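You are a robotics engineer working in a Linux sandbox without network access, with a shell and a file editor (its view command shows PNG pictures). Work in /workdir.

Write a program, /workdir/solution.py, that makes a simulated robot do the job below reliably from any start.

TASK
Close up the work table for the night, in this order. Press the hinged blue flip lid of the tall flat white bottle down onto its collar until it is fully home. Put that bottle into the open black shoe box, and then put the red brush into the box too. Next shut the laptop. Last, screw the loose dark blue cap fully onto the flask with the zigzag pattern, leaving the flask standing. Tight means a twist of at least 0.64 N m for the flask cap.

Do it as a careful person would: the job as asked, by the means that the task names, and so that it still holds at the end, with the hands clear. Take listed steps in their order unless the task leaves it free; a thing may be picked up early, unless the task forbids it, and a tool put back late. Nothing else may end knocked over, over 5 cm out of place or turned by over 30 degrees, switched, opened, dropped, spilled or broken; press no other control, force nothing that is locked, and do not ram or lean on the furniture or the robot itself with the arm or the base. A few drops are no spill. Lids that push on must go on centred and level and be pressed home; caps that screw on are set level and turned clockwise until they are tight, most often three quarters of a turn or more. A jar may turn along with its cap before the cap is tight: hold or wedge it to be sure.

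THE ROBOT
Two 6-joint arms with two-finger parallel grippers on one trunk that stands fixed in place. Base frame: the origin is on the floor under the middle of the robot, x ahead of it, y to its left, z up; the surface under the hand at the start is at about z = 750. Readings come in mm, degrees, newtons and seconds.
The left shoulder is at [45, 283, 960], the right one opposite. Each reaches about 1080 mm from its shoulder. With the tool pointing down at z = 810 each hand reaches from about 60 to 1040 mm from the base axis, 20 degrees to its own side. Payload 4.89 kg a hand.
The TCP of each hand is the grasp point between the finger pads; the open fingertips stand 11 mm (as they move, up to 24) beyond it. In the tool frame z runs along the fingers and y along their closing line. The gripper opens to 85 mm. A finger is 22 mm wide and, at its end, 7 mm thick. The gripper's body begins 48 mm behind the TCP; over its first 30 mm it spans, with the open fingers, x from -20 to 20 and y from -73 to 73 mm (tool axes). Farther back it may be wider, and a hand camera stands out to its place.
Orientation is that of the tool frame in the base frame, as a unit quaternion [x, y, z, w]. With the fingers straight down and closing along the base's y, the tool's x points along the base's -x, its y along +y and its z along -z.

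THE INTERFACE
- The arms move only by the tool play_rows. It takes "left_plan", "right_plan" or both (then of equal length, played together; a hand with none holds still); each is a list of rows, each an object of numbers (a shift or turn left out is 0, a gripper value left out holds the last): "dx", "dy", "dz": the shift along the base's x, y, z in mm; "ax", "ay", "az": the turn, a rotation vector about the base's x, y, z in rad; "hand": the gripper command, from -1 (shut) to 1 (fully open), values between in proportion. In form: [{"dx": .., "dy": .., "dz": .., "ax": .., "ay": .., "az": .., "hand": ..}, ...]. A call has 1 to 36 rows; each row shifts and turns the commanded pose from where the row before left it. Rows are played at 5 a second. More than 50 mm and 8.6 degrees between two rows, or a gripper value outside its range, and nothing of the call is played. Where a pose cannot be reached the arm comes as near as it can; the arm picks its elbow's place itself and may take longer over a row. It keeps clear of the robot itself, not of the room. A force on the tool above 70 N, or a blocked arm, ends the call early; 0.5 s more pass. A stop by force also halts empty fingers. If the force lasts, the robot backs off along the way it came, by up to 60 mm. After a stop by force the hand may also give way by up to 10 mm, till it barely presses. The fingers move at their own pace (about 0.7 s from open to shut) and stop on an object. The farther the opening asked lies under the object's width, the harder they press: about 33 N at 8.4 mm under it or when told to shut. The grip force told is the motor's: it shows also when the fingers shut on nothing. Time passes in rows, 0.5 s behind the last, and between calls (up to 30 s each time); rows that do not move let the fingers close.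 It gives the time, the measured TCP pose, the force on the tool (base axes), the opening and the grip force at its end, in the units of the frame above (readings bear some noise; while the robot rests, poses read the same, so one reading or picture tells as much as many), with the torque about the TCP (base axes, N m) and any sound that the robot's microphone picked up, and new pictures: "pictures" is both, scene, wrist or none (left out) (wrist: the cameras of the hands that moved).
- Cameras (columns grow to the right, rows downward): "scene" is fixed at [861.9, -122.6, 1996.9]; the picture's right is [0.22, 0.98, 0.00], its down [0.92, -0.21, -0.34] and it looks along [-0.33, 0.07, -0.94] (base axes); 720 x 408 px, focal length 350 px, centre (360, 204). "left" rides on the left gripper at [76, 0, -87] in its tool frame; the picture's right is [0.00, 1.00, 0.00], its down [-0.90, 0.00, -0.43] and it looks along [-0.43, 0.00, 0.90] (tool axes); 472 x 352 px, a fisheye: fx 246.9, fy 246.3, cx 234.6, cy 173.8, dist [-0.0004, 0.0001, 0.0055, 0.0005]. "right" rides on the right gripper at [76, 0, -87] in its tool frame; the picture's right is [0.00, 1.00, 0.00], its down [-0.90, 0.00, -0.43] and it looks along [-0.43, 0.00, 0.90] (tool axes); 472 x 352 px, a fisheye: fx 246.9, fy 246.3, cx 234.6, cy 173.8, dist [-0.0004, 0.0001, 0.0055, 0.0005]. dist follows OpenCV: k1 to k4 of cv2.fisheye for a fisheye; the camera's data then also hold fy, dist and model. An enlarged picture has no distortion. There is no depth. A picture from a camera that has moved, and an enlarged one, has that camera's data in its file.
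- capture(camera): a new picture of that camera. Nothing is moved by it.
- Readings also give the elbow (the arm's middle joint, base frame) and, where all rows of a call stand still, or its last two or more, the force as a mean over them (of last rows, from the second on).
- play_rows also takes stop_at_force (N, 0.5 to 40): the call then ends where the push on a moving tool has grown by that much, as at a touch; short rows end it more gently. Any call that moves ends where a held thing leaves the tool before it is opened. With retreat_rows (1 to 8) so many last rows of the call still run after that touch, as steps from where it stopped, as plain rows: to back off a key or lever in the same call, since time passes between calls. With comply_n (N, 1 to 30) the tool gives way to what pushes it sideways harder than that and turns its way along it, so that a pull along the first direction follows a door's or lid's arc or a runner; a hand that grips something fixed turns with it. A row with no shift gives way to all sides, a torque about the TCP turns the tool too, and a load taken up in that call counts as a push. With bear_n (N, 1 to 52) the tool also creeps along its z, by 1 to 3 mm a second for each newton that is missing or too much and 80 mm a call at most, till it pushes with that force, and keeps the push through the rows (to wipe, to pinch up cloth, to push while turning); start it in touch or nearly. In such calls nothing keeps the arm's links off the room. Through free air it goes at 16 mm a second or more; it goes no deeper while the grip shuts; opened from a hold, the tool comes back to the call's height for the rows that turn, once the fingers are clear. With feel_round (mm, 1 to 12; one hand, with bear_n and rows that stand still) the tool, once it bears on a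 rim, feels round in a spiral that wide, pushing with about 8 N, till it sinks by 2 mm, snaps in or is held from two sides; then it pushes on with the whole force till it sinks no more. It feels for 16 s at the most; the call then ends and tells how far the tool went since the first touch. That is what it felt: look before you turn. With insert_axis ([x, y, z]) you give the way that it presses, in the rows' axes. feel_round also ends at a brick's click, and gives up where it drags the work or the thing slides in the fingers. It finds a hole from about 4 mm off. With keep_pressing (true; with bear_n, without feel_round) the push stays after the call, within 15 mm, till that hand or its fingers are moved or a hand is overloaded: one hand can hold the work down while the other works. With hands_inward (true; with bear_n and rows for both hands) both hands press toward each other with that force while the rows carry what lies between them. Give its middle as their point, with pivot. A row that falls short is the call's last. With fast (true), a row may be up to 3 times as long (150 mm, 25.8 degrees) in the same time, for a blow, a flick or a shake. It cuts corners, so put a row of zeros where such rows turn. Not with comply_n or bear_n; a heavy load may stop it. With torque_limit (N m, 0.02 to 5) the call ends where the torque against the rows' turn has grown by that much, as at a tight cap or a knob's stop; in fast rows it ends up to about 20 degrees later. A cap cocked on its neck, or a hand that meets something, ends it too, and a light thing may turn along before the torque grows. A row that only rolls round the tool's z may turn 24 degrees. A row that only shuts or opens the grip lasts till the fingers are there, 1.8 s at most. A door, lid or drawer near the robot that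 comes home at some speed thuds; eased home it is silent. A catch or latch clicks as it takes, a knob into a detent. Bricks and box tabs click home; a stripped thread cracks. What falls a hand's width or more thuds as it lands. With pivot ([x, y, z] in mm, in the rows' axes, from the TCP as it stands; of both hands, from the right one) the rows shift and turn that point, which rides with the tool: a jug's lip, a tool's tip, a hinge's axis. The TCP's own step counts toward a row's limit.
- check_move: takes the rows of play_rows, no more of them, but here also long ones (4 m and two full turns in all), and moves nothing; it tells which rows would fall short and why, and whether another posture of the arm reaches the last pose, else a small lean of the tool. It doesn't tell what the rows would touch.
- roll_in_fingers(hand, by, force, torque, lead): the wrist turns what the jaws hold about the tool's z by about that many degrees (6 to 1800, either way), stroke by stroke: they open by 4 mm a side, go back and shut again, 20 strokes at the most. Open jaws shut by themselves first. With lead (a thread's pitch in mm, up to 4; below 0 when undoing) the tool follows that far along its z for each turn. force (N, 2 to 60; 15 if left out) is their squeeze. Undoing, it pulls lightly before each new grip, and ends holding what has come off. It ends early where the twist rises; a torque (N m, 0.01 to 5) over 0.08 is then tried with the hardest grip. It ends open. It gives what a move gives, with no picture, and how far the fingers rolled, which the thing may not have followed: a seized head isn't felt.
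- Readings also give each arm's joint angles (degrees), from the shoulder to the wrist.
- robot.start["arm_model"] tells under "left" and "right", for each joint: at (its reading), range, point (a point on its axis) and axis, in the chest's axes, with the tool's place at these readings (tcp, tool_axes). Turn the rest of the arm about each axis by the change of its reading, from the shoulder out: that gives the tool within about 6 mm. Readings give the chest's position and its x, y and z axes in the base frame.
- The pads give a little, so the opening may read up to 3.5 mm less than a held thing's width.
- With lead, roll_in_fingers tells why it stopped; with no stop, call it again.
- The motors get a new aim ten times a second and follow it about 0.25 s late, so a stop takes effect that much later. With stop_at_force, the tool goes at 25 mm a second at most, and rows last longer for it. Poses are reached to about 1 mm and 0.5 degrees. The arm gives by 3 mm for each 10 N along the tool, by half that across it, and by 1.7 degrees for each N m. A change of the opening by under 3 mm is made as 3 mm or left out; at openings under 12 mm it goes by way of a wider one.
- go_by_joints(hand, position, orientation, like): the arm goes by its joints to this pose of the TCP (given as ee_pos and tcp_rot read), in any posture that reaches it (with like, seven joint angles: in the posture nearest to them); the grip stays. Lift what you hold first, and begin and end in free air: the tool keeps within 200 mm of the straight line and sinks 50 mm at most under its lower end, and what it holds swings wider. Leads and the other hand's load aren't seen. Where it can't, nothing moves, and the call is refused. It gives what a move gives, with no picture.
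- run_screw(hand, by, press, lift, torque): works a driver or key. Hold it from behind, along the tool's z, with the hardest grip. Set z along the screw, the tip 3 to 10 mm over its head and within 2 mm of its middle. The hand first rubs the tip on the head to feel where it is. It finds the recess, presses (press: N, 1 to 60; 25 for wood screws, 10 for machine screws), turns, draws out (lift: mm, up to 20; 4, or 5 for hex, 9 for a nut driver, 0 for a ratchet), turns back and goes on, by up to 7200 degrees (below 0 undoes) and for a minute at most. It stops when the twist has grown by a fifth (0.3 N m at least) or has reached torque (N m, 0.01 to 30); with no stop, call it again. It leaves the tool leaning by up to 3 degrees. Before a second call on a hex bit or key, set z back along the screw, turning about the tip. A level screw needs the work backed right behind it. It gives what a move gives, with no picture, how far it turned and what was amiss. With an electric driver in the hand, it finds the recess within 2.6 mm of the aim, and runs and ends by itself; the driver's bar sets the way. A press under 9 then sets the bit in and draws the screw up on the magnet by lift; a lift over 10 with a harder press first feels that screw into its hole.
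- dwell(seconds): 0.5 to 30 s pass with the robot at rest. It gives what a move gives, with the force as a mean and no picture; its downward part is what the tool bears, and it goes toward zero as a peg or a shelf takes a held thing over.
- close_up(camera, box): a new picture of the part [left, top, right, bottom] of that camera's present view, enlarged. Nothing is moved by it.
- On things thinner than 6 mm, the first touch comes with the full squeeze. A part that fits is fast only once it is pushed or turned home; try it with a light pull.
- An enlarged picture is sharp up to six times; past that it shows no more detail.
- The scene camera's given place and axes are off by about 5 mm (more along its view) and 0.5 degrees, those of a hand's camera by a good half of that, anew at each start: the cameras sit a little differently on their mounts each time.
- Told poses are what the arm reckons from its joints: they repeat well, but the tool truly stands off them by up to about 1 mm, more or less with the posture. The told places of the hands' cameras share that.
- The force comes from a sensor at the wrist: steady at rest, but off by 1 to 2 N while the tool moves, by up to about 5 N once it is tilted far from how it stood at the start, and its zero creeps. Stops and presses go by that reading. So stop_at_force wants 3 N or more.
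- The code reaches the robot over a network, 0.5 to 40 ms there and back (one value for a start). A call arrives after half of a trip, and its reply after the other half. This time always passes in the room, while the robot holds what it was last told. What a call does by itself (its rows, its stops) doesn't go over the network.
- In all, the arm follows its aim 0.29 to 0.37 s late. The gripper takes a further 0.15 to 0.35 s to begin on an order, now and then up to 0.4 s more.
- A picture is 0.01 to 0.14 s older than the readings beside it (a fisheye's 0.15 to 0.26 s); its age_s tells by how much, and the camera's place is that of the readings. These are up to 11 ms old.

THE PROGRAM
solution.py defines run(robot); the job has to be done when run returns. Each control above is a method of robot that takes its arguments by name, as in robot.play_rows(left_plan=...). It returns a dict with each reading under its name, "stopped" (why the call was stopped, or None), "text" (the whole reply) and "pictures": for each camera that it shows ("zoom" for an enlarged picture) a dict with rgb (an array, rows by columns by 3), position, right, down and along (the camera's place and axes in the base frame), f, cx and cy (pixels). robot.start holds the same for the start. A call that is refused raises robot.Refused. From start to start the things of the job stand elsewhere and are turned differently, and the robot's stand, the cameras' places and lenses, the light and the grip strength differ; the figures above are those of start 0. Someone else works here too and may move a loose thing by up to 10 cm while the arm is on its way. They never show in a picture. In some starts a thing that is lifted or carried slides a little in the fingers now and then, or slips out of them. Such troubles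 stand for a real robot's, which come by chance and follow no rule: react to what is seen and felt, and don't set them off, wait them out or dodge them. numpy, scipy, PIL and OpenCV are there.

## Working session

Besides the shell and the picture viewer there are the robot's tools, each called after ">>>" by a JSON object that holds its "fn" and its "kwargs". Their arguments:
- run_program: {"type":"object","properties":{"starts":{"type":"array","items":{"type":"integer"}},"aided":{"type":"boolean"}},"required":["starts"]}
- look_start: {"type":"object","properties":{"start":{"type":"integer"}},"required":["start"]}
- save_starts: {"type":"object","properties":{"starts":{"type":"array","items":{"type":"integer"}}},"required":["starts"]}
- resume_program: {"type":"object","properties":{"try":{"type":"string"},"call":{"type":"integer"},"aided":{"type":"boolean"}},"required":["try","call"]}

Start 0 reads:
time: 0.0
left_ee_pos: [507.5, 237.7, 1225.7]
left_tcp_rot: [-0.001, 1.0, 0.0, -0.001]
left_force: [0.0, 0.0, 0.0]
left_moment: [0.0, 0.0, 0.0]
left_grip_width: 85.1
left_gripper_force: 0.2
left_joint angles: [6.1, -2.5, 0.0, 80.2, 77.7, 89.9, 6.1]
left_elbow: [41.0, 415.1, 1385.0]
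right_ee_pos: [586.2, -320.8, 1183.9]
right_tcp_rot: [-0.001, 1.0, 0.0, 0.001]
right_force: [0.0, 0.0, 0.0]
right_moment: [0.0, 0.0, 0.0]
right_grip_width: 85.1
right_gripper_force: 0.0
right_joint angles: [-3.9, 3.8, 0.0, 80.1, 84.0, 90.0, -3.9]
right_elbow: [89.0, -415.0, 1383.8]
chest position: [-0.1, 0.1, 960.1]
chest axes: [[1.0, 0.0004, 0.0], [-0.0004, 1.0, 0.0], [0.0, 0.0, 1.0]]
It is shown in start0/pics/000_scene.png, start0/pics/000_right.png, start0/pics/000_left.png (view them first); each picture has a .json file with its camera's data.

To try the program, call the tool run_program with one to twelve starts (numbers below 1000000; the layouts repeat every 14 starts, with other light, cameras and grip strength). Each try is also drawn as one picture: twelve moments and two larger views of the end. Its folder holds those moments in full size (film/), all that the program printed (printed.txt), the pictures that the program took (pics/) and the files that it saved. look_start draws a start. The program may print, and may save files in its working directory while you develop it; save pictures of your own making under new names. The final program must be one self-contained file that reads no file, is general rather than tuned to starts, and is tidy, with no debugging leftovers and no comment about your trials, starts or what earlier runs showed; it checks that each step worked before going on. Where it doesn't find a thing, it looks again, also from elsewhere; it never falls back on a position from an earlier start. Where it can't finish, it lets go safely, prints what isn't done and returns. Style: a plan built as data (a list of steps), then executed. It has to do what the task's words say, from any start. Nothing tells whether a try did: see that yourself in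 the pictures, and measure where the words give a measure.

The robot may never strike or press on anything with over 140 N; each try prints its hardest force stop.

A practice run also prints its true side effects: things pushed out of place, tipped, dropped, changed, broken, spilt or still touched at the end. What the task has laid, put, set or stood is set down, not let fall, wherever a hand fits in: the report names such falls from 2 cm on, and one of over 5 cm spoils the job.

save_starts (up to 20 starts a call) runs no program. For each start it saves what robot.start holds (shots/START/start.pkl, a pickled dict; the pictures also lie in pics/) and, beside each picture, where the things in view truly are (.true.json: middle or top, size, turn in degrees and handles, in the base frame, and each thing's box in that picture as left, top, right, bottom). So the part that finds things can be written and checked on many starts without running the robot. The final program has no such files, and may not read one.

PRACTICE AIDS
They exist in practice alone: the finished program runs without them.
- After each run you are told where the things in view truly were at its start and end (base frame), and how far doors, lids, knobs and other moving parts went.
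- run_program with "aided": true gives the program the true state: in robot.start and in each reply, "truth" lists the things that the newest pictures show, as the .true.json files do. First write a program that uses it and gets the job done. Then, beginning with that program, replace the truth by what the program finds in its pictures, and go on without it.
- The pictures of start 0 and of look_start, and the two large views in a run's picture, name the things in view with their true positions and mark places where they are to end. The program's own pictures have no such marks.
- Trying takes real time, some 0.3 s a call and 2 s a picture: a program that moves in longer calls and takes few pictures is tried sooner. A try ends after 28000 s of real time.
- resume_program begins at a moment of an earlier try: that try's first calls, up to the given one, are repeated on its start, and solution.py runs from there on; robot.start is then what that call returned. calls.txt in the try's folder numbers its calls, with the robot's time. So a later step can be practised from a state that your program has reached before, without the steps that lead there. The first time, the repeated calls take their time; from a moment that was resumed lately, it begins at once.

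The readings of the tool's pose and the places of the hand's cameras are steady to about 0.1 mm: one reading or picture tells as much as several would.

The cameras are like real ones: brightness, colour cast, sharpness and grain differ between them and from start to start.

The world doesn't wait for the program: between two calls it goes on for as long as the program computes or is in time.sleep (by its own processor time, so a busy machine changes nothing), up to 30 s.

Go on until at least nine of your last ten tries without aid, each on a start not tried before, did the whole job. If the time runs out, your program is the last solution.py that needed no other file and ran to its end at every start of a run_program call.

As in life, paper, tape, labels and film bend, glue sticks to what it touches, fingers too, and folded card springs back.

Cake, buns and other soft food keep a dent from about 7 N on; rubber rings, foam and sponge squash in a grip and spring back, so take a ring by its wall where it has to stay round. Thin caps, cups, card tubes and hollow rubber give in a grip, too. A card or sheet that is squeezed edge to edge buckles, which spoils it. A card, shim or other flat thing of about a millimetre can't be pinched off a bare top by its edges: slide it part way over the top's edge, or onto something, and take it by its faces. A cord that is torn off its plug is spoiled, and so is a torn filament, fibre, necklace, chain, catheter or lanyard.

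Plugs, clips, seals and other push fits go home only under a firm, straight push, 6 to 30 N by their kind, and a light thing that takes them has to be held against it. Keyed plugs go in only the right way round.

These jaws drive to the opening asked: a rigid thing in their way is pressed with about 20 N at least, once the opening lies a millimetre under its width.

```bash
cd /workdir; ls -laR . | head -50; cat start0/pics/*.json; nproc; free -g; python3 -c "import numpy, scipy, cv2, PIL; print(numpy.__version__, scipy.__version__, cv2.__version__, PIL.__version__)"; python3 --version; pip list 2>/dev/null
```

```text
.:
total 16
drwxr-xr-x  4 agent agent 4096 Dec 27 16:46 .
drwxr-xr-x 22 root  root  4096 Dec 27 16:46 ..
drwxr-xr-x  2 agent agent 4096 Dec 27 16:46 pics
drwxr-xr-x  3 agent agent 4096 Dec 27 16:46 start0

./pics:
total 8
drwxr-xr-x 2 agent agent 4096 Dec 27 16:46 .
drwxr-xr-x 4 agent agent 4096 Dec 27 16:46 ..

./start0:
total 12
drwxr-xr-x 3 agent agent 4096 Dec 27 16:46 .
drwxr-xr-x 4 agent agent 4096 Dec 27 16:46 ..
drwxr-xr-x 2 agent agent 4096 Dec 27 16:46 pics

./start0/pics:
total 912
drwxr-xr-x 2 agent agent   4096 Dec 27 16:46 .
drwxr-xr-x 3 agent agent   4096 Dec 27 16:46 ..
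-rw-r--r-- 1 agent agent    270 Jan  1  1970 000_left.json
-rw-r--r-- 1 agent agent 244307 Jan  1  1970 000_left.png
-rw-r--r-- 1 agent agent    270 Jan  1  1970 000_right.json
-rw-r--r-- 1 agent agent 246754 Jan  1  1970 000_right.png
-rw-r--r-- 1 agent agent    195 Jan  1  1970 000_scene.json
-rw-r--r-- 1 agent agent 413863 Jan  1  1970 000_scene.png
{"position": [430.8, 238.4, 1312.4], "right": [-0.0018, 1.0, -0.0021], "down": [0.9033, 0.0026, 0.4291], "along": [0.4291, -0.001, -0.9033], "f": 246.9, "cx": 234.6, "cy": 173.8, "fy": 246.3, "dist": [-0.0004, 0.0001, 0.0055, 0.0005], "model": "fisheye", "age_s": 0.167}{"position": [510.0, -320.7, 1270.0], "right": [-0.0027, 1.0, -0.0011], "down": [0.9021, 0.0028, 0.4315], "along": [0.4315, 0.0002, -0.9021], "f": 246.9, "cx": 234.6, "cy": 173.8, "fy": 246.3, "dist": [-0.0004, 0.0001, 0.0055, 0.0005], "model": "fisheye", "age_s": 0.18}{"position": [861.9, -122.6, 1996.9], "right": [0.2203, 0.9754, 0.0], "down": [0.919, -0.2075, -0.3352], "along": [-0.3269, 0.0738, -0.9422], "f": 350.0, "cx": 360.0, "cy": 204.0, "age_s": 0.031}2
               total        used        free      shared  buff/cache   available
Mem:               3           0           3           0           0           3
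Swap:              0           0           0
2.3.5 1.16.1 4.12.0 12.3.0
Python 3.13.15
```

View /workdir/start0/pics/000_scene.png

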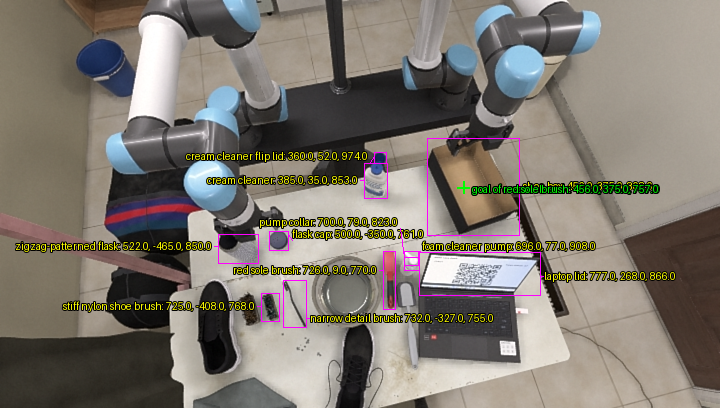

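View /workdir/start0/pics/000_right.png

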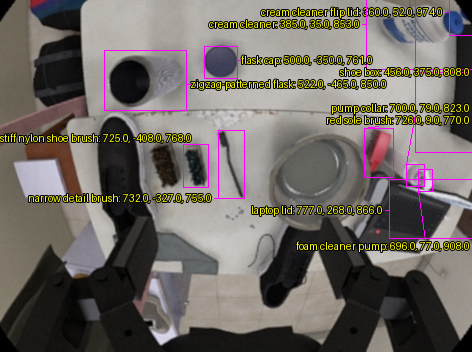

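View /workdir/start0/pics/000_left.png

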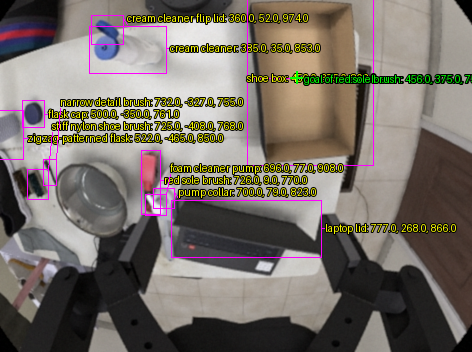

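>>> {"fn": "save_starts", "kwargs": {"starts": [0,1,2,3,4,5,6,7,8,9,10,11,12,13]}}

```text
shots/0: start.pkl, pics/000_scene.true.json, pics/000_right.true.json, pics/000_left.true.json
shots/1: start.pkl, pics/000_scene.true.json, pics/000_right.true.json, pics/000_left.true.json
shots/2: start.pkl, pics/000_scene.true.json, pics/000_right.true.json, pics/000_left.true.json
shots/3: start.pkl, pics/000_scene.true.json, pics/000_right.true.json, pics/000_left.true.json
shots/4: start.pkl, pics/000_scene.true.json, pics/000_right.true.json, pics/000_left.true.json
shots/5: start.pkl, pics/000_scene.true.json, pics/000_right.true.json, pics/000_left.true.json
shots/6: start.pkl, pics/000_scene.true.json, pics/000_right.true.json, pics/000_left.true.json
shots/7: start.pkl, pics/000_scene.true.json, pics/000_right.true.json, pics/000_left.true.json
shots/8: start.pkl, pics/000_scene.true.json, pics/000_right.true.json, pics/000_left.true.json
shots/9: start.pkl, pics/000_scene.true.json, pics/000_right.true.json, pics/000_left.true.json
shots/10: start.pkl, pics/000_scene.true.json, pics/000_right.true.json, pics/000_left.true.json
shots/11: start.pkl, pics/000_scene.true.json, pics/000_right.true.json, pics/000_left.true.json
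shots/12: start.pkl, pics/000_scene.true.json, pics/000_right.true.json, pics/000_left.true.json
shots/13: start.pkl, pics/000_scene.true.json, pics/000_right.true.json, pics/000_left.true.json
```

>>> {"fn": "look_start", "kwargs": {"start": 1}}

```text
time: 0.0
left_ee_pos: [489.6, 273.3, 1196.0]
left_tcp_rot: [0.0, 1.0, 0.0, 0.0]
left_force: [0.0, 0.0, 0.0]
left_moment: [0.0, 0.0, 0.0]
left_grip_width: 85.1
left_gripper_force: 0.1
left_joint angles: [1.7, -7.4, 0.0, 89.1, 81.8, 90.0, 1.7]
left_elbow: [5.1, 414.9, 1382.2]
right_ee_pos: [457.2, -126.7, 1177.7]
right_tcp_rot: [0.0, 1.0, 0.0, 0.001]
right_force: [0.0, 0.0, 0.0]
right_moment: [0.0, 0.0, 0.0]
right_grip_width: 85.1
right_gripper_force: 0.0
right_joint angles: [20.7, -2.1, 0.0, 87.0, 85.0, 90.0, 20.7]
right_elbow: [43.0, -418.9, 1385.0]
chest position: [-0.0, 0.1, 960.2]
chest axes: [[1.0, 0.0, 0.0], [0.0, 1.0, 0.0], [0.0, 0.0, 1.0]]
pictures: runs/002_start1/pics/000_scene.png, runs/002_start1/pics/000_right.png, runs/002_start1/pics/000_left.png
```

```bash
cd /workdir; ls -R shots/0; cat shots/0/pics/000_scene.true.json; echo; python3 -c "
import pickle
s=pickle.load(open('shots/0/start.pkl','rb'))
for k,v in s.items():
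    if k=='pictures':
        for c,p in v.items(): print(c,{a:(b if a!='rgb' else b.shape) for a,b in p.items()})
    else: print(k,v)
"
```

```text
shots/0:
pics
start.pkl

shots/0/pics:
000_left.json
000_left.png
000_left.true.json
000_right.json
000_right.png
000_right.true.json
000_scene.json
000_scene.png
000_scene.true.json
{"time_s": 0.0, "things": [{"name": "cream cleaner flip lid", "centre": [360.0, 52.0, 974.0], "handles": [[356.0, 55.0, 996.0]], "moves": "turns", "axis": [-0.57, -0.82, 0.0], "pivot": [368.0, 46.0, 957.0], "now": 110.0, "shut_open": [0.0, 150.0], "box": [374, 152, 386, 163]}, {"name": "cream cleaner", "centre": [385.0, 35.0, 853.0], "size": [80.0, 46.0, 205.0], "yaw": 56.0, "tilt": 0, "foot_top_z": [750.0, 955.0], "box": [364, 163, 387, 198]}, {"name": "shoe box", "centre": [456.0, 375.0, 808.0], "size": [311.0, 191.0, 116.0], "yaw": -173.0, "tilt": 0, "foot_top_z": [750.0, 866.0], "box": [427, 138, 519, 235]}, {"name": "red sole brush", "centre": [726.0, 9.0, 770.0], "size": [37.0, 192.0, 40.0], "yaw": 79.0, "tilt": 0, "foot_top_z": [750.0, 790.0], "box": [383, 251, 395, 309]}, {"name": "laptop lid", "centre": [777.0, 268.0, 866.0], "handles": [[740.0, 279.0, 967.0]], "moves": "turns", "axis": [-0.27, -0.96, 0.0], "pivot": [819.0, 257.0, 766.0], "now": 111.0, "shut_open": [0.0, 111.0], "box": [419, 252, 540, 295]}, {"name": "zigzag-patterned flask", "centre": [522.0, -465.0, 850.0], "size": [74.0, 74.0, 200.0], "yaw": 49.0, "tilt": 0, "foot_top_z": [750.0, 950.0], "box": [218, 234, 258, 263]}, {"name": "foam cleaner pump", "centre": [696.0, 77.0, 908.0], "handles": [[700.0, 79.0, 919.0]], "moves": "slides", "axis": [0.0, 0.0, -1.0], "now": -0.0, "shut_open": [0.0, 13.0], "box": [404, 251, 418, 265]}, {"name": "flask cap", "centre": [500.0, -350.0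, 761.0], "size": [66.0, 66.0, 23.0], "yaw": 90.0, "tilt": 0, "foot_top_z": [750.0, 773.0], "box": [269, 231, 288, 250]}, {"name": "pump collar", "centre": [700.0, 79.0, 823.0], "size": [44.0, 44.0, 132.0], "yaw": -60.0, "tilt": 0, "foot_top_z": [757.0, 889.0], "box": [404, 257, 419, 270]}, {"name": "stiff nylon shoe brush", "centre": [725.0, -408.0, 768.0], "size": [31.0, 92.0, 36.0], "yaw": 99.0, "tilt": 0, "foot_top_z": [750.0, 786.0], "box": [261, 293, 279, 321]}, {"name": "narrow detail brush", "centre": [732.0, -327.0, 755.0], "size": [16.0, 172.0, 10.0], "yaw": 107.0, "tilt": 0, "foot_top_z": [750.0, 760.0], "box": [283, 280, 306, 327]}]}
stopped None
text time: 0.0
left_ee_pos: [507.5, 237.7, 1225.7]
left_tcp_rot: [-0.001, 1.0, 0.0, -0.001]
left_force: [0.0, 0.0, 0.0]
left_moment: [0.0, 0.0, 0.0]
left_grip_width: 85.1
left_gripper_force: 0.2
left_joint angles: [6.1, -2.5, 0.0, 80.2, 77.7, 89.9, 6.1]
left_elbow: [41.0, 415.1, 1385.0]
right_ee_pos: [586.2, -320.8, 1183.9]
right_tcp_rot: [-0.001, 1.0, 0.0, 0.001]
right_force: [0.0, 0.0, 0.0]
right_moment: [0.0, 0.0, 0.0]
right_grip_width: 85.1
right_gripper_force: 0.0
right_joint angles: [-3.9, 3.8, 0.0, 80.1, 84.0, 90.0, -3.9]
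right_elbow: [89.0, -415.0, 1383.8]
chest position: [-0.1, 0.1, 960.1]
chest axes: [[1.0, 0.0004, 0.0], [-0.0004, 1.0, 0.0], [0.0, 0.0, 1.0]]
time 0.0
left_ee_pos [507.5, 237.7, 1225.7]
left_tcp_rot [-0.001, 1.0, 0.0, -0.001]
left_force [0.0, 0.0, 0.0]
left_moment [0.0, 0.0, 0.0]
left_grip_width 85.1
left_gripper_force 0.2
left_joint angles [6.1, -2.5, 0.0, 80.2, 77.7, 89.9, 6.1]
left_elbow [41.0, 415.1, 1385.0]
right_ee_pos [586.2, -320.8, 1183.9]
right_tcp_rot [-0.001, 1.0, 0.0, 0.001]
right_force [0.0, 0.0, 0.0]
right_moment [0.0, 0.0, 0.0]
right_grip_width 85.1
right_gripper_force 0.0
right_joint angles [-3.9, 3.8, 0.0, 80.1, 84.0, 90.0, -3.9]
right_elbow [89.0, -415.0, 1383.8]
chest position [-0.1, 0.1, 960.1]
chest axes [[1.0, 0.0004, 0.0], [-0.0004, 1.0, 0.0], [0.0, 0.0, 1.0]]
scene {'position': array([ 861.9, -122.6, 1996.9]), 'right': array([0.2203, 0.9754, 0.    ]), 'down': array([ 0.919 , -0.2075, -0.3352]), 'along': array([-0.3269,  0.0738, -0.9422]), 'f': 350.0, 'cx': 360.0, 'cy': 204.0, 'age_s': 0.031, 'rgb': (408, 720, 3)}
right {'position': array([ 510. , -320.7, 1270. ]), 'right': array([-0.0027,  1.    , -0.0011]), 'down': array([0.9021, 0.0028, 0.4315]), 'along': array([ 4.315e-01,  2.000e-04, -9.021e-01]), 'f': 246.9, 'cx': 234.6, 'cy': 173.8, 'fy': 246.3, 'dist': array([-0.0004,  0.0001,  0.0055,  0.0005]), 'model': 'fisheye', 'age_s': 0.18, 'rgb': (352, 472, 3)}
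left {'position': array([ 430.8,  238.4, 1312.4]), 'right': array([-0.0018,  1.    , -0.0021]), 'down': array([0.9033, 0.0026, 0.4291]), 'along': array([ 0.4291, -0.001 , -0.9033]), 'f': 246.9, 'cx': 234.6, 'cy': 173.8, 'fy': 246.3, 'dist': array([-0.0004,  0.0001,  0.0055,  0.0005]), 'model': 'fisheye', 'age_s': 0.167, 'rgb': (352, 472, 3)}
arm_model {'left': {'at': [6.08, -2.47, 0.0, 80.22, 77.68, 89.95, 6.11], 'range': [[-170.0, 170.0], [-95.0, 112.0], [0.0, 0.0], [2.0, 164.0], [-66.0, 273.0], [-170.0, 170.0], [-175.0, 175.0]], 'point': [[60.0, 420.0, 0.0], [45.4, 282.8, 0.0], [45.4, 282.8, 0.0], [41.0, 415.0, 424.6], [421.9, 374.4, 507.8], [408.5, 248.1, 507.8], [507.8, 237.5, 407.6]], 'axis': [[0.0, 0.0, -1.0], [0.1059, 0.9944, 0.0], [0.0, 0.0, 0.0], [0.1059, 0.9944, 0.0], [-0.1059, -0.9944, 0.0], [0.9944, -0.1059, -0.0013], [0.0014, 0.0008, 1.0]], 'slides': [False, False, False, False, False, False, False], 'tcp': [507.6, 237.4, 265.6], 'tool_axes': [[-1.0, -0.0006, 0.0014], [-0.0006, 1.0, -0.0008], [-0.0014, -0.0008, -1.0]]}, 'right': {'at': [-3.85, 3.81, 0.0, 80.09, 83.98, 89.97, -3.92], 'range': [[-170.0, 170.0], [-95.0, 112.0], [0.0, 0.0], [2.0, 164.0], [-66.0, 273.0], [-170.0, 170.0], [-175.0, 175.0]], 'point': [[60.0, -420.0, 0.0], [69.3, -282.3, 0.0], [69.3, -282.3, 0.0], [88.6, -414.9, 424.1], [477.5, -441.1, 465.7], [486.1, -314.4, 465.7], [586.0, -321.1, 365.8]], 'axis': [[0.0, 0.0, 1.0], [0.0672, 0.9977, 0.0], [0.0, 0.0, 0.0], [0.0672, 0.9977, 0.0], [-0.0672, -0.9977, 0.0], [-0.9977, 0.0672, -0.0014], [0.0014, 0.0004, -1.0]], 'slides': [False, False, False, False, False, False, False], 'tcp': [586.2, -321.0, 223.8], 'tool_axes': [[-1.0, -0.0012, -0.0014], [-0.0012, 1.0, 0.0004], [0.0014, 0.0004, -1.0]]}}
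```

```bash
cd /workdir; mkdir -p tmp; cat > tools_mont.py <<'E'
import sys, cv2, numpy as np
def mont(files, cols, out, scale=1.0, labels=None):
    ims=[cv2.imread(f) if isinstance(f,str) else f for f in files]
    ims=[cv2.resize(i,None,fx=scale,fy=scale,interpolation=cv2.INTER_CUBIC if scale>1 else cv2.INTER_AREA) for i in ims]
    h=max(i.shape[0] for i in ims); w=max(i.shape[1] for i in ims)
    rows=(len(ims)+cols-1)//cols
    M=np.zeros((rows*h,cols*w,3),np.uint8)
    for k,i in enumerate(ims):
        r,c=divmod(k,cols); M[r*h:r*h+i.shape[0],c*w:c*w+i.shape[1]]=i
        lab=labels[k] if labels else (files[k].split('/')[-1] if isinstance(files[k],str) else str(k))
        cv2.putText(M,str(lab),(c*w+3,r*h+14),0,0.5,(0,255,255),1)
    cv2.imwrite(out,M)
if __name__=='__main__':
    mont(sys.argv[4:],int(sys.argv[1]),sys.argv[3],float(sys.argv[2]))
E
python3 -c "
from tools_mont import mont
mont([f'shots/{i}/pics/000_scene.png' for i in range(0,6)],2,'tmp/m0.png',1.0,list(range(0,6)))
mont([f'shots/{i}/pics/000_scene.png' for i in range(6,14)],2,'tmp/m1.png',1.0,list(range(6,14)))
"
```

```text
(no output)
```

View /workdir/tmp/m0.png

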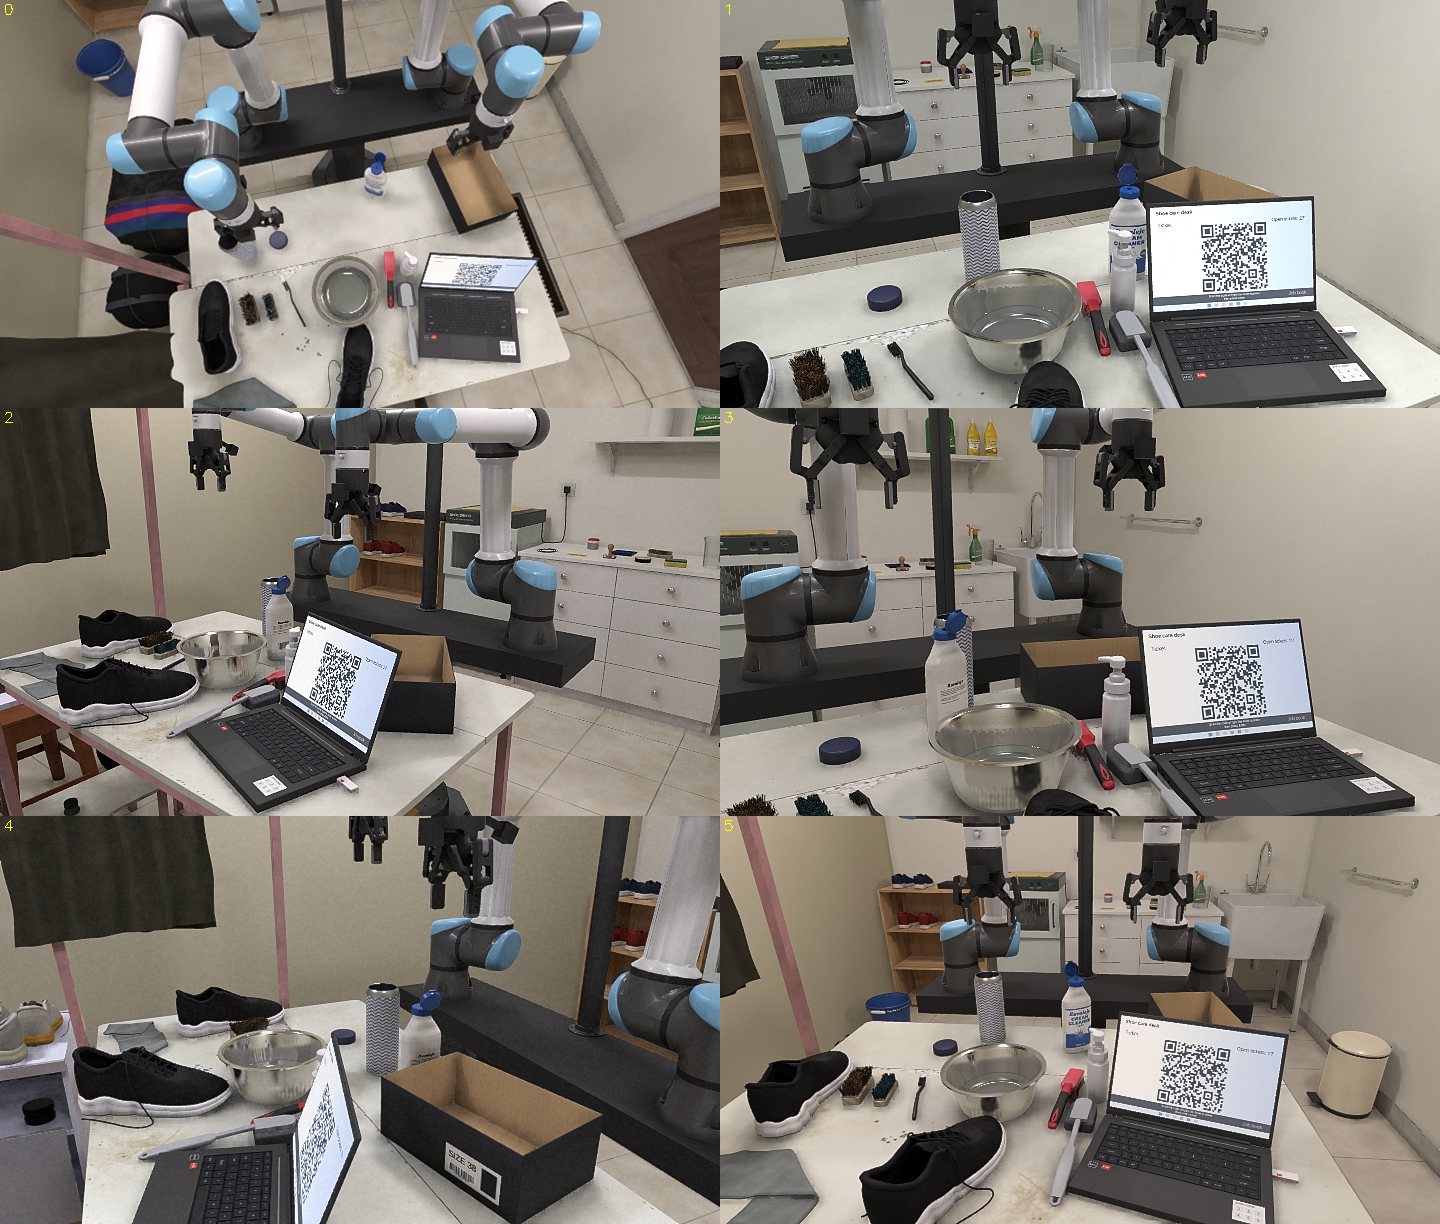

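View /workdir/tmp/m1.png

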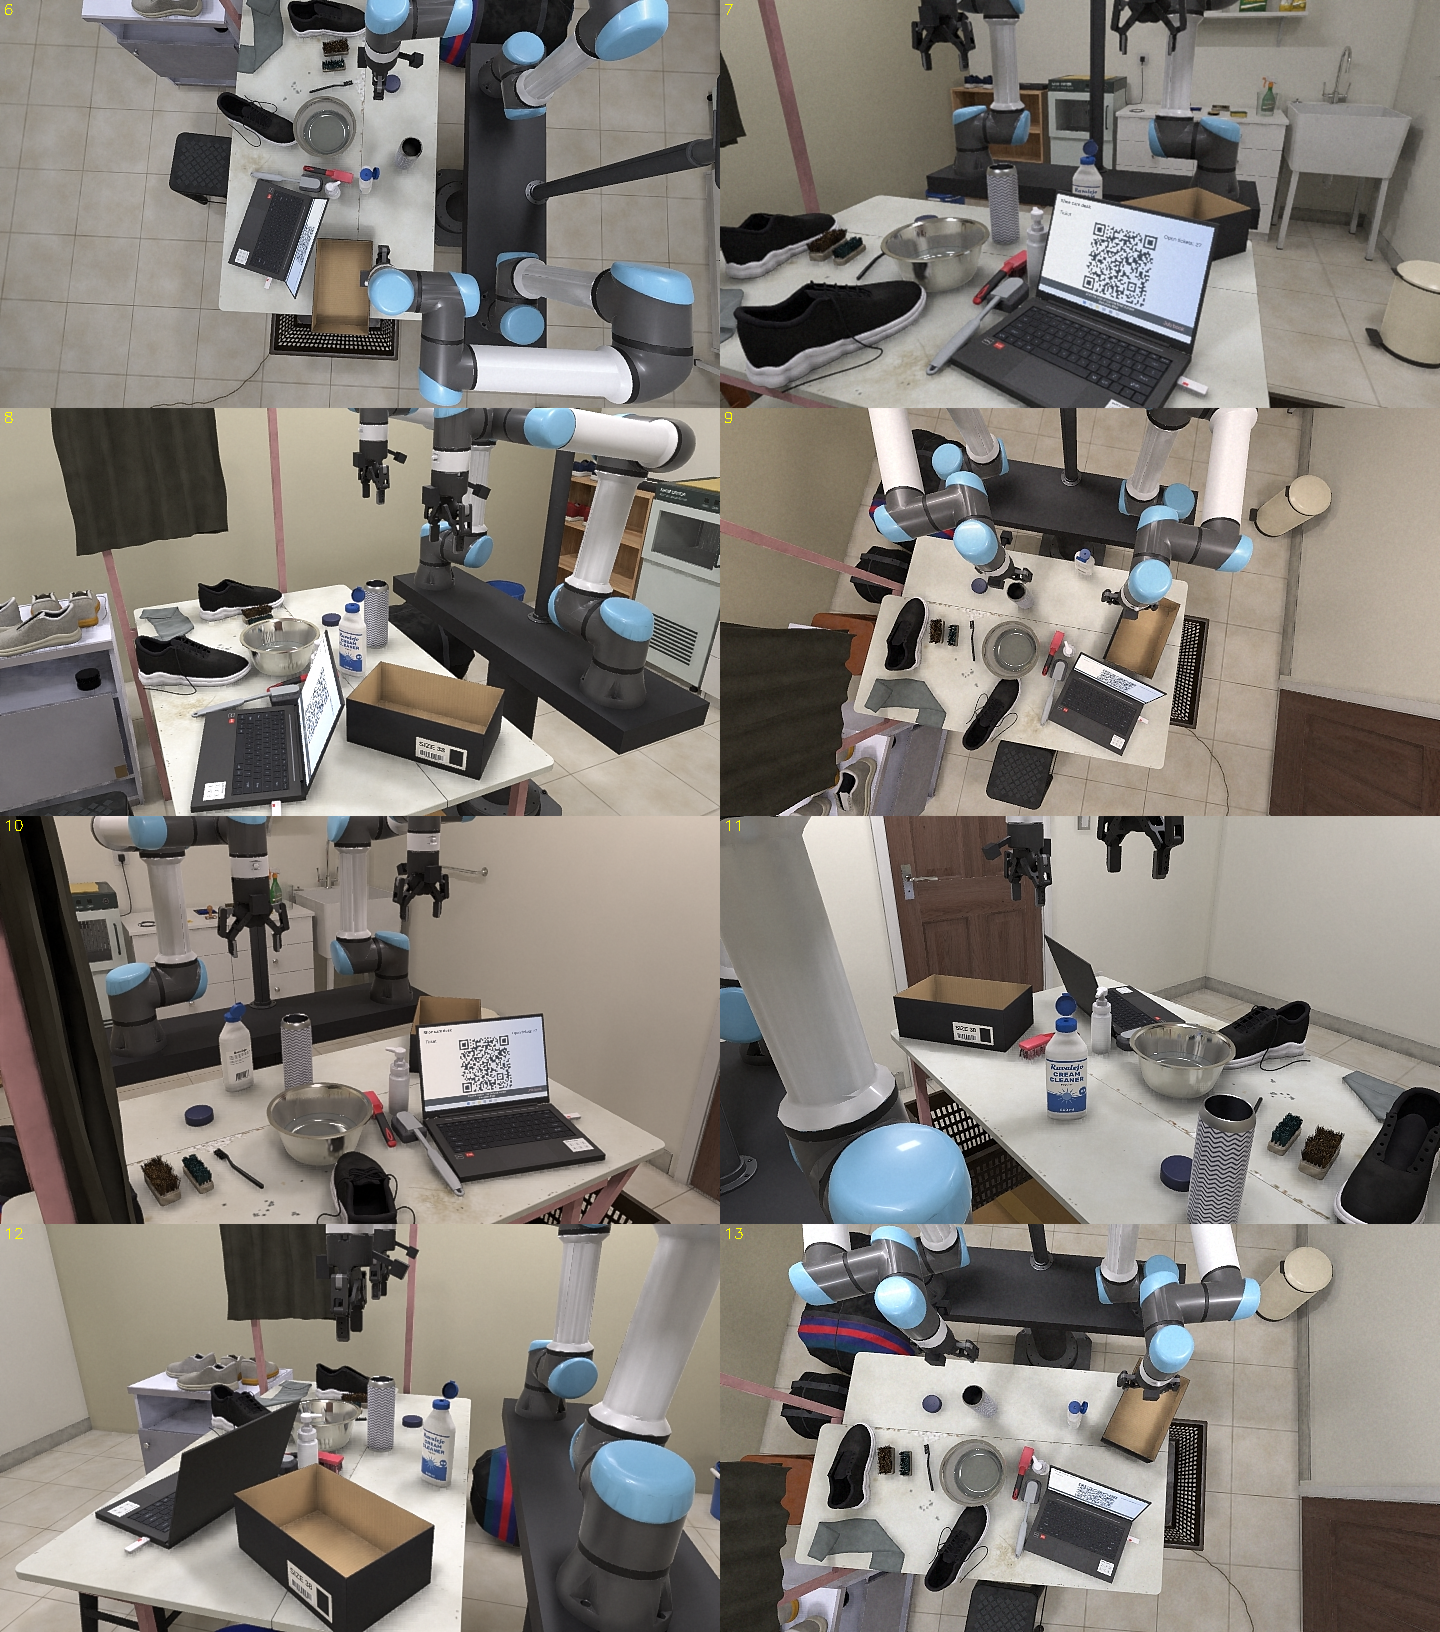

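```bash
cd /workdir; cat > tr.py <<'E'
import json,glob,pickle
def truth(i):
    d={}
    for c in ('scene','left','right'):
        for t in json.load(open(f'shots/{i}/pics/000_{c}.true.json'))['things']:
            d.setdefault(t['name'],t)
    return d
def start(i): return pickle.load(open(f'shots/{i}/start.pkl','rb'))
E
python3 -c "
from tr import *
names=['cream cleaner','cream cleaner flip lid','shoe box','red sole brush','laptop lid','zigzag-patterned flask','flask cap']
for n in names:
    print(n)
    for i in range(14):
        t=truth(i).get(n)
        if not t: print(i,None); continue
        print(' ',i,*[ (k[:3],[int(x) if abs(x)>1.5 else x for x in t[k]] if isinstance(t[k],list) and k!='handles' else t[k]) for k in ('centre','size','yaw','pivot','axis','now') if k in t])
print(set(n for i in range(14) for n in truth(i)))
for i in range(14):
    s=start(i); p=s['pictures']['scene']; print(i,p['position'],p['f'],p['rgb'].shape,s['left_ee_pos'],s['right_ee_pos'],s['chest position'], s['pictures']['left']['f'])
"
```

```text
cream cleaner
  0 ('cen', [385, 35, 853]) ('siz', [80, 46, 205]) ('yaw', 56.0)
  1 ('cen', [543, 141, 853]) ('siz', [80, 46, 205]) ('yaw', 74.0)
  2 ('cen', [488, -140, 853]) ('siz', [80, 46, 205]) ('yaw', -15.0)
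  3 ('cen', [471, -168, 853]) ('siz', [80, 46, 205]) ('yaw', -66.0)
  4 ('cen', [431, 79, 853]) ('siz', [80, 46, 205]) ('yaw', -1.0)
  5 ('cen', [415, 11, 853]) ('siz', [80, 46, 205]) ('yaw', 121.0)
  6 ('cen', [534, -11, 853]) ('siz', [80, 46, 205]) ('yaw', 90.0)
  7 ('cen', [339, 94, 853]) ('siz', [80, 46, 205]) ('yaw', 93.0)
  8 ('cen', [570, -13, 853]) ('siz', [80, 46, 205]) ('yaw', 123.0)
  9 ('cen', [296, 125, 853]) ('siz', [80, 46, 205]) ('yaw', -107.0)
  10 ('cen', [343, -220, 853]) ('siz', [80, 46, 205]) ('yaw', -78.0)
  11 ('cen', [463, -139, 853]) ('siz', [80, 46, 205]) ('yaw', -36.0)
  12 ('cen', [345, 21, 853]) ('siz', [80, 46, 205]) ('yaw', 146.0)
  13 ('cen', [508, 180, 853]) ('siz', [80, 46, 205]) ('yaw', -7.0)
cream cleaner flip lid
  0 ('cen', [360, 52, 974]) ('piv', [368, 46, 957]) ('axi', [-0.57, -0.82, 0.0]) ('now', 110.0)
  1 ('cen', [514, 150, 974]) ('piv', [524, 147, 957]) ('axi', [-0.28, -0.96, 0.0]) ('now', 110.0)
  2 ('cen', [496, -111, 974]) ('piv', [493, -121, 957]) ('axi', [-0.97, 0.26, 0.0]) ('now', 110.0)
  3 ('cen', [499, -155, 974]) ('piv', [489, -160, 957]) ('axi', [-0.41, 0.91, 0.0]) ('now', 110.0)
  4 ('cen', [431, 110, 974]) ('piv', [431, 99, 957]) ('axi', [-1.0, 0.01, 0.0]) ('now', 110.0)
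  5 ('cen', [389, -5, 974]) ('piv', [398, 1.0, 957]) ('axi', [0.52, -0.85, 0.0]) ('now', 110.0)
  6 ('cen', [504, -11, 974]) ('piv', [514, -11, 957]) ('axi', [0.0, -1.0, 0.0]) ('now', 110.0)
  7 ('cen', [309, 92, 974]) ('piv', [319, 93, 957]) ('axi', [0.05, -1.0, 0.0]) ('now', 110.0)
  8 ('cen', [545, -30, 974]) ('piv', [553, -24, 957]) ('axi', [0.55, -0.84, 0.0]) ('now', 110.0)
  9 ('cen', [325, 116, 974]) ('piv', [315, 119, 957]) ('axi', [0.29, 0.96, 0.0]) ('now', 110.0)
  10 ('cen', [373, -214, 974]) ('piv', [363, -216, 957]) ('axi', [-0.21, 0.98, 0.0]) ('now', 110.0)
  11 ('cen', [481, -114, 974]) ('piv', [475, -123, 957]) ('axi', [-0.8, 0.59, 0.0]) ('now', 110.0)
  12 ('cen', [328, -4, 974]) ('piv', [334, 5, 957]) ('axi', [0.82, -0.57, 0.0]) ('now', 110.0)
  13 ('cen', [512, 210, 974]) ('piv', [511, 200, 957]) ('axi', [-0.99, 0.13, 0.0]) ('now', 110.0)
shoe box
  0 ('cen', [456, 375, 808]) ('siz', [311, 191, 116]) ('yaw', -173.0)
  1 ('cen', [435, 434, 808]) ('siz', [311, 191, 116]) ('yaw', -165.0)
  2 ('cen', [509, 306, 808]) ('siz', [311, 191, 116]) ('yaw', -146.0)
  3 ('cen', [433, 177, 808]) ('siz', [311, 191, 116]) ('yaw', -104.0)
  4 ('cen', [429, 289, 808]) ('siz', [311, 191, 116]) ('yaw', 103.0)
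  5 ('cen', [397, 332, 808]) ('siz', [311, 191, 116]) ('yaw', -172.0)
  6 ('cen', [596, 355, 808]) ('siz', [311, 191, 116]) ('yaw', 90.0)
  7 ('cen', [398, 338, 808]) ('siz', [311, 191, 116]) ('yaw', -44.0)
  8 ('cen', [538, 328, 808]) ('siz', [311, 191, 116]) ('yaw', 130.0)
  9 ('cen', [529, 395, 808]) ('siz', [311, 191, 116]) ('yaw', 167.0)
  10 ('cen', [428, 386, 808]) ('siz', [311, 191, 116]) ('yaw', -39.0)
  11 ('cen', [497, 350, 808]) ('siz', [311, 191, 116]) ('yaw', -56.0)
  12 ('cen', [505, 381, 808]) ('siz', [311, 191, 116]) ('yaw', 146.0)
  13 ('cen', [472, 423, 808]) ('siz', [311, 191, 116]) ('yaw', 159.0)
red sole brush
  0 ('cen', [726, 9, 770]) ('siz', [37, 192, 40]) ('yaw', 79.0)
  1 ('cen', [676, 9, 770]) ('siz', [37, 192, 40]) ('yaw', 78.0)
  2 ('cen', [676, 9, 770]) ('siz', [37, 192, 40]) ('yaw', 78.0)
  3 ('cen', [676, 9, 770]) ('siz', [37, 192, 40]) ('yaw', 79.0)
  4 ('cen', [676, 59, 770]) ('siz', [37, 192, 40]) ('yaw', 79.0)
  5 ('cen', [676, 9, 770]) ('siz', [37, 192, 40]) ('yaw', 78.0)
  6 ('cen', [676, -41, 770]) ('siz', [37, 192, 40]) ('yaw', 78.0)
  7 ('cen', [676, 9, 770]) ('siz', [37, 192, 40]) ('yaw', 78.0)
  8 ('cen', [726, 9, 770]) ('siz', [37, 192, 40]) ('yaw', 78.0)
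  9 ('cen', [676, 59, 770]) ('siz', [37, 192, 40]) ('yaw', 78.0)
  10 ('cen', [676, 9, 770]) ('siz', [37, 192, 40]) ('yaw', 78.0)
  11 ('cen', [618, 124, 770]) ('siz', [37, 192, 40]) ('yaw', 97.0)
  12 ('cen', [676, 9, 770]) ('siz', [37, 192, 40]) ('yaw', 78.0)
  13 ('cen', [726, 9, 770]) ('siz', [37, 192, 40]) ('yaw', 78.0)
laptop lid
  0 ('cen', [777, 268, 866]) ('piv', [819, 257, 766]) ('axi', [-0.27, -0.96, 0.0]) ('now', 111.0)
  1 ('cen', [728, 268, 866]) ('piv', [769, 257, 766]) ('axi', [-0.27, -0.96, 0.0]) ('now', 111.0)
  2 ('cen', [728, 268, 866]) ('piv', [769, 257, 766]) ('axi', [-0.27, -0.96, 0.0]) ('now', 111.0)
  3 ('cen', [727, 268, 866]) ('piv', [769, 257, 766]) ('axi', [-0.27, -0.96, 0.0]) ('now', 111.0)
  4 ('cen', [727, 318, 866]) ('piv', [769, 307, 766]) ('axi', [-0.27, -0.96, 0.0]) ('now', 111.0)
  5 ('cen', [728, 268, 866]) ('piv', [769, 257, 766]) ('axi', [-0.27, -0.96, 0.0]) ('now', 111.0)
  6 ('cen', [728, 218, 866]) ('piv', [769, 207, 766]) ('axi', [-0.27, -0.96, 0.0]) ('now', 111.0)
  7 ('cen', [728, 268, 866]) ('piv', [769, 257, 766]) ('axi', [-0.27, -0.96, 0.0]) ('now', 111.0)
  8 ('cen', [778, 268, 866]) ('piv', [819, 257, 766]) ('axi', [-0.27, -0.96, 0.0]) ('now', 111.0)
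  9 ('cen', [728, 318, 866]) ('piv', [769, 307, 766]) ('axi', [-0.27, -0.96, 0.0]) ('now', 111.0)
  10 ('cen', [728, 268, 866]) ('piv', [769, 257, 766]) ('axi', [-0.27, -0.96, 0.0]) ('now', 111.0)
  11 ('cen', [778, 218, 866]) ('piv', [819, 207, 766]) ('axi', [-0.27, -0.96, 0.0]) ('now', 111.0)
  12 ('cen', [728, 268, 866]) ('piv', [769, 257, 766]) ('axi', [-0.27, -0.96, 0.0]) ('now', 111.0)
  13 ('cen', [778, 268, 866]) ('piv', [819, 257, 766]) ('axi', [-0.27, -0.96, 0.0]) ('now', 111.0)
zigzag-patterned flask
  0 ('cen', [522, -465, 850]) ('siz', [74, 74, 200]) ('yaw', 49.0)
  1 ('cen', [453, -151, 850]) ('siz', [74, 74, 200]) ('yaw', 52.0)
  2 ('cen', [412, -243, 850]) ('siz', [74, 74, 200]) ('yaw', -95.0)
  3 ('cen', [345, -115, 850]) ('siz', [74, 74, 200]) ('yaw', -172.0)
  4 ('cen', [436, -89, 850]) ('siz', [74, 74, 200]) ('yaw', -26.0)
  5 ('cen', [376, -235, 850]) ('siz', [74, 74, 200]) ('yaw', -119.0)
  6 ('cen', [392, -107, 850]) ('siz', [74, 74, 200]) ('yaw', -31.0)
  7 ('cen', [470, -91, 850]) ('siz', [74, 74, 200]) ('yaw', -54.0)
  8 ('cen', [434, -146, 850]) ('siz', [74, 74, 200]) ('yaw', -143.0)
  9 ('cen', [474, -95, 850]) ('siz', [74, 74, 200]) ('yaw', -126.0)
  10 ('cen', [434, -89, 850]) ('siz', [74, 74, 200]) ('yaw', -152.0)
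  11 ('cen', [467, -489, 850]) ('siz', [74, 74, 200]) ('yaw', -102.0)
  12 ('cen', [515, -148, 850]) ('siz', [74, 74, 200]) ('yaw', 91.0)
  13 ('cen', [497, -146, 850]) ('siz', [74, 74, 200]) ('yaw', -86.0)
flask cap
  0 ('cen', [500, -350, 761]) ('siz', [66, 66, 23]) ('yaw', 90.0)
1 None
2 None
  3 ('cen', [450, -350, 761]) ('siz', [66, 66, 23]) ('yaw', 90.0)
4 None
  5 ('cen', [450, -350, 761]) ('siz', [66, 66, 23]) ('yaw', 90.0)
6 None
7 None
8 None
9 None
  10 ('cen', [450, -350, 761]) ('siz', [66, 66, 23]) ('yaw', 90.0)
11 None
12 None
13 None
{'stiff nylon shoe brush', 'laptop grave key', 'foam cleaner bottle', 'laptop two key', 'shoe box', 'red sole brush', 'pump collar', 'steel bowl', 'long-handled scouring brush', 'laptop lid', 'cream cleaner flip lid', 'flask cap', 'foam cleaner pump', 'laptop one key', 'zigzag-patterned flask', 'horsehair shoe brush', 'cream cleaner', 'tongue of the black left trainer', 'narrow detail brush'}
0 [ 861.9 -122.6 1996.9] 350.0 (408, 720, 3) [507.5, 237.7, 1225.7] [586.2, -320.8, 1183.9] [-0.1, 0.1, 960.1] 246.9
1 [1486.  -349.5 1382.1] 559.5 (408, 720, 3) [489.6, 273.3, 1196.0] [457.2, -126.7, 1177.7] [-0.0, 0.1, 960.2] 246.9
2 [1548.1  971.7 1311.4] 560.5 (408, 720, 3) [537.2, 159.6, 1132.1] [546.2, -334.8, 1223.8] [0.0, 0.1, 960.2] 246.9
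3 [1423.8 -445.6 1189.4] 560.5 (408, 720, 3) [531.6, 177.4, 1174.3] [594.4, -321.9, 1179.2] [0.0, 0.1, 960.1] 246.9
4 [ 928.9  953.3 1283.4] 546.7 (408, 720, 3) [492.3, 268.2, 1173.5] [457.8, -123.5, 1222.6] [0.1, 0.1, 959.8] 246.9
5 [1492.4  108.7 1319.8] 440.5 (408, 720, 3) [525.1, 195.7, 1138.4] [534.4, -171.3, 1131.0] [-0.1, 0.0, 960.1] 246.9
6 [ 545.6  184.4 2049.5] 348.7 (408, 720, 3) [486.9, 278.1, 1159.6] [514.9, -222.0, 1183.1] [0.1, -0.1, 960.1] 246.9
7 [1428.4  418.7 1249.2] 443.0 (408, 720, 3) [494.8, 263.2, 1230.2] [529.8, -183.1, 1192.9] [-0.0, 0.1, 960.0] 246.9
8 [1118.5 1253.8 1537.2] 560.5 (408, 720, 3) [483.7, 283.5, 1200.0] [458.1, -123.7, 1214.0] [0.0, -0.0, 959.9] 246.9
9 [ 639.3  163.4 1977. ] 290.6 (408, 720, 3) [489.0, 274.4, 1167.8] [468.9, -70.9, 1155.8] [0.0, -0.0, 960.0] 246.9
10 [1632.5 -559.7 1473.8] 560.5 (408, 720, 3) [518.0, 213.6, 1191.6] [521.9, -206.1, 1161.9] [0.1, -0.1, 960.0] 246.9
11 [ -34.2 -789.2 1316. ] 485.6 (408, 720, 3) [550.6, 108.4, 1135.9] [490.7, -270.9, 1236.4] [0.1, -0.0, 960.1] 246.9
12 [ 294.9 1029.6 1286.1] 459.9 (408, 720, 3) [495.0, 262.9, 1149.5] [531.5, -178.1, 1168.9] [0.1, -0.2, 959.9] 246.9
13 [ 744.5  209.9 2060.9] 361.2 (408, 720, 3) [487.8, 359.0, 1164.8] [457.1, -127.7, 1196.8] [0.0, -0.0, 960.1] 246.9
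```

```bash
cd /workdir; python3 -c "
from tools_mont import mont
mont([f'shots/{i}/pics/000_{c}.png' for i in range(0,8) for c in ('right','left')],4,'tmp/m0.png',1.0,[i for i in range(0,8) for c in (0,1)])
mont([f'shots/{i}/pics/000_{c}.png' for i in range(8,14) for c in ('right','left')],4,'tmp/m1.png',1.0,[i for i in range(8,14) for c in (0,1)])
"; cat shots/3/pics/000_left.true.json
```

```text
{"time_s": 0.0, "things": [{"name": "cream cleaner flip lid", "centre": [499.0, -155.0, 974.0], "handles": [[503.0, -154.0, 996.0]], "moves": "turns", "axis": [-0.41, 0.91, 0.0], "pivot": [489.0, -160.0, 957.0], "now": 110.0, "shut_open": [0.0, 150.0], "box": [14, 106, 35, 130]}, {"name": "cream cleaner", "centre": [471.0, -168.0, 853.0], "size": [80.0, 46.0, 205.0], "yaw": -66.0, "tilt": 0, "foot_top_z": [750.0, 955.0], "box": [15, 67, 100, 115]}, {"name": "shoe box", "centre": [433.0, 177.0, 808.0], "size": [311.0, 191.0, 116.0], "yaw": -104.0, "tilt": 0, "foot_top_z": [750.0, 866.0], "box": [130, -19, 353, 134]}, {"name": "red sole brush", "centre": [676.0, 9.0, 770.0], "size": [37.0, 192.0, 40.0], "yaw": 79.0, "tilt": 0, "foot_top_z": [750.0, 790.0], "box": [152, 124, 176, 199]}, {"name": "laptop lid", "centre": [727.0, 268.0, 866.0], "handles": [[690.0, 279.0, 967.0]], "moves": "turns", "axis": [-0.27, -0.96, 0.0], "pivot": [769.0, 257.0, 766.0], "now": 111.0, "shut_open": [0.0, 111.0], "box": [196, 182, 378, 248]}, {"name": "zigzag-patterned flask", "centre": [345.0, -115.0, 850.0], "size": [74.0, 74.0, 200.0], "yaw": -172.0, "tilt": 0, "foot_top_z": [750.0, 950.0], "box": [14, -29, 130, 66]}, {"name": "foam cleaner pump", "centre": [646.0, 77.0, 908.0], "handles": [[650.0, 79.0, 919.0]], "moves": "slides", "axis": [0.0, 0.0, -1.0], "now": -0.0, "shut_open": [0.0, 13.0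], "box": [163, 169, 185, 195]}, {"name": "pump collar", "centre": [650.0, 79.0, 823.0], "size": [44.0, 44.0, 132.0], "yaw": -60.0, "tilt": 0, "foot_top_z": [757.0, 889.0], "box": [170, 162, 194, 188]}, {"name": "foam cleaner bottle", "centre": [650.0, 79.0, 812.0], "size": [49.0, 49.0, 124.0], "yaw": -60.0, "tilt": 0, "foot_top_z": [750.0, 873.0], "box": [171, 143, 203, 178]}, {"name": "stiff nylon shoe brush", "centre": [675.0, -408.0, 768.0], "size": [31.0, 92.0, 36.0], "yaw": 99.0, "tilt": 0, "foot_top_z": [750.0, 786.0], "box": [21, 149, 45, 184]}, {"name": "narrow detail brush", "centre": [682.0, -327.0, 755.0], "size": [16.0, 172.0, 10.0], "yaw": 107.0, "tilt": 0, "foot_top_z": [750.0, 760.0], "box": [39, 138, 53, 167]}, {"name": "steel bowl", "centre": [687.0, -143.0, 798.0], "size": [226.0, 223.0, 96.0], "yaw": 90.0, "tilt": 0, "foot_top_z": [750.0, 846.0], "box": [53, 134, 137, 229]}, {"name": "tongue of the black left trainer", "centre": [698.0, -581.0, 838.0], "handles": [[743.0, -574.0, 868.0]], "moves": "turns", "axis": [0.14, -0.99, 0.0], "pivot": [648.0, -588.0, 814.0], "now": -0.0, "shut_open": [0.0, 50.0], "box": [-14, 167, -7, 203]}, {"name": "horsehair shoe brush", "centre": [671.0, -476.0, 772.0], "size": [41.0, 98.0, 44.0], "yaw": 99.0, "tilt": 0, "foot_top_z": [750.0, 794.0], "box": [4, 147, 30, 186]}, {"name": "flask cap", "centre": [450.0, -350.0, 761.0], "size": [66.0, 66.0, 23.0], "yaw": 90.0, "tilt": 0, "foot_top_z": [750.0, 773.0], "box": [19, 70, 43, 90]}]}
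```

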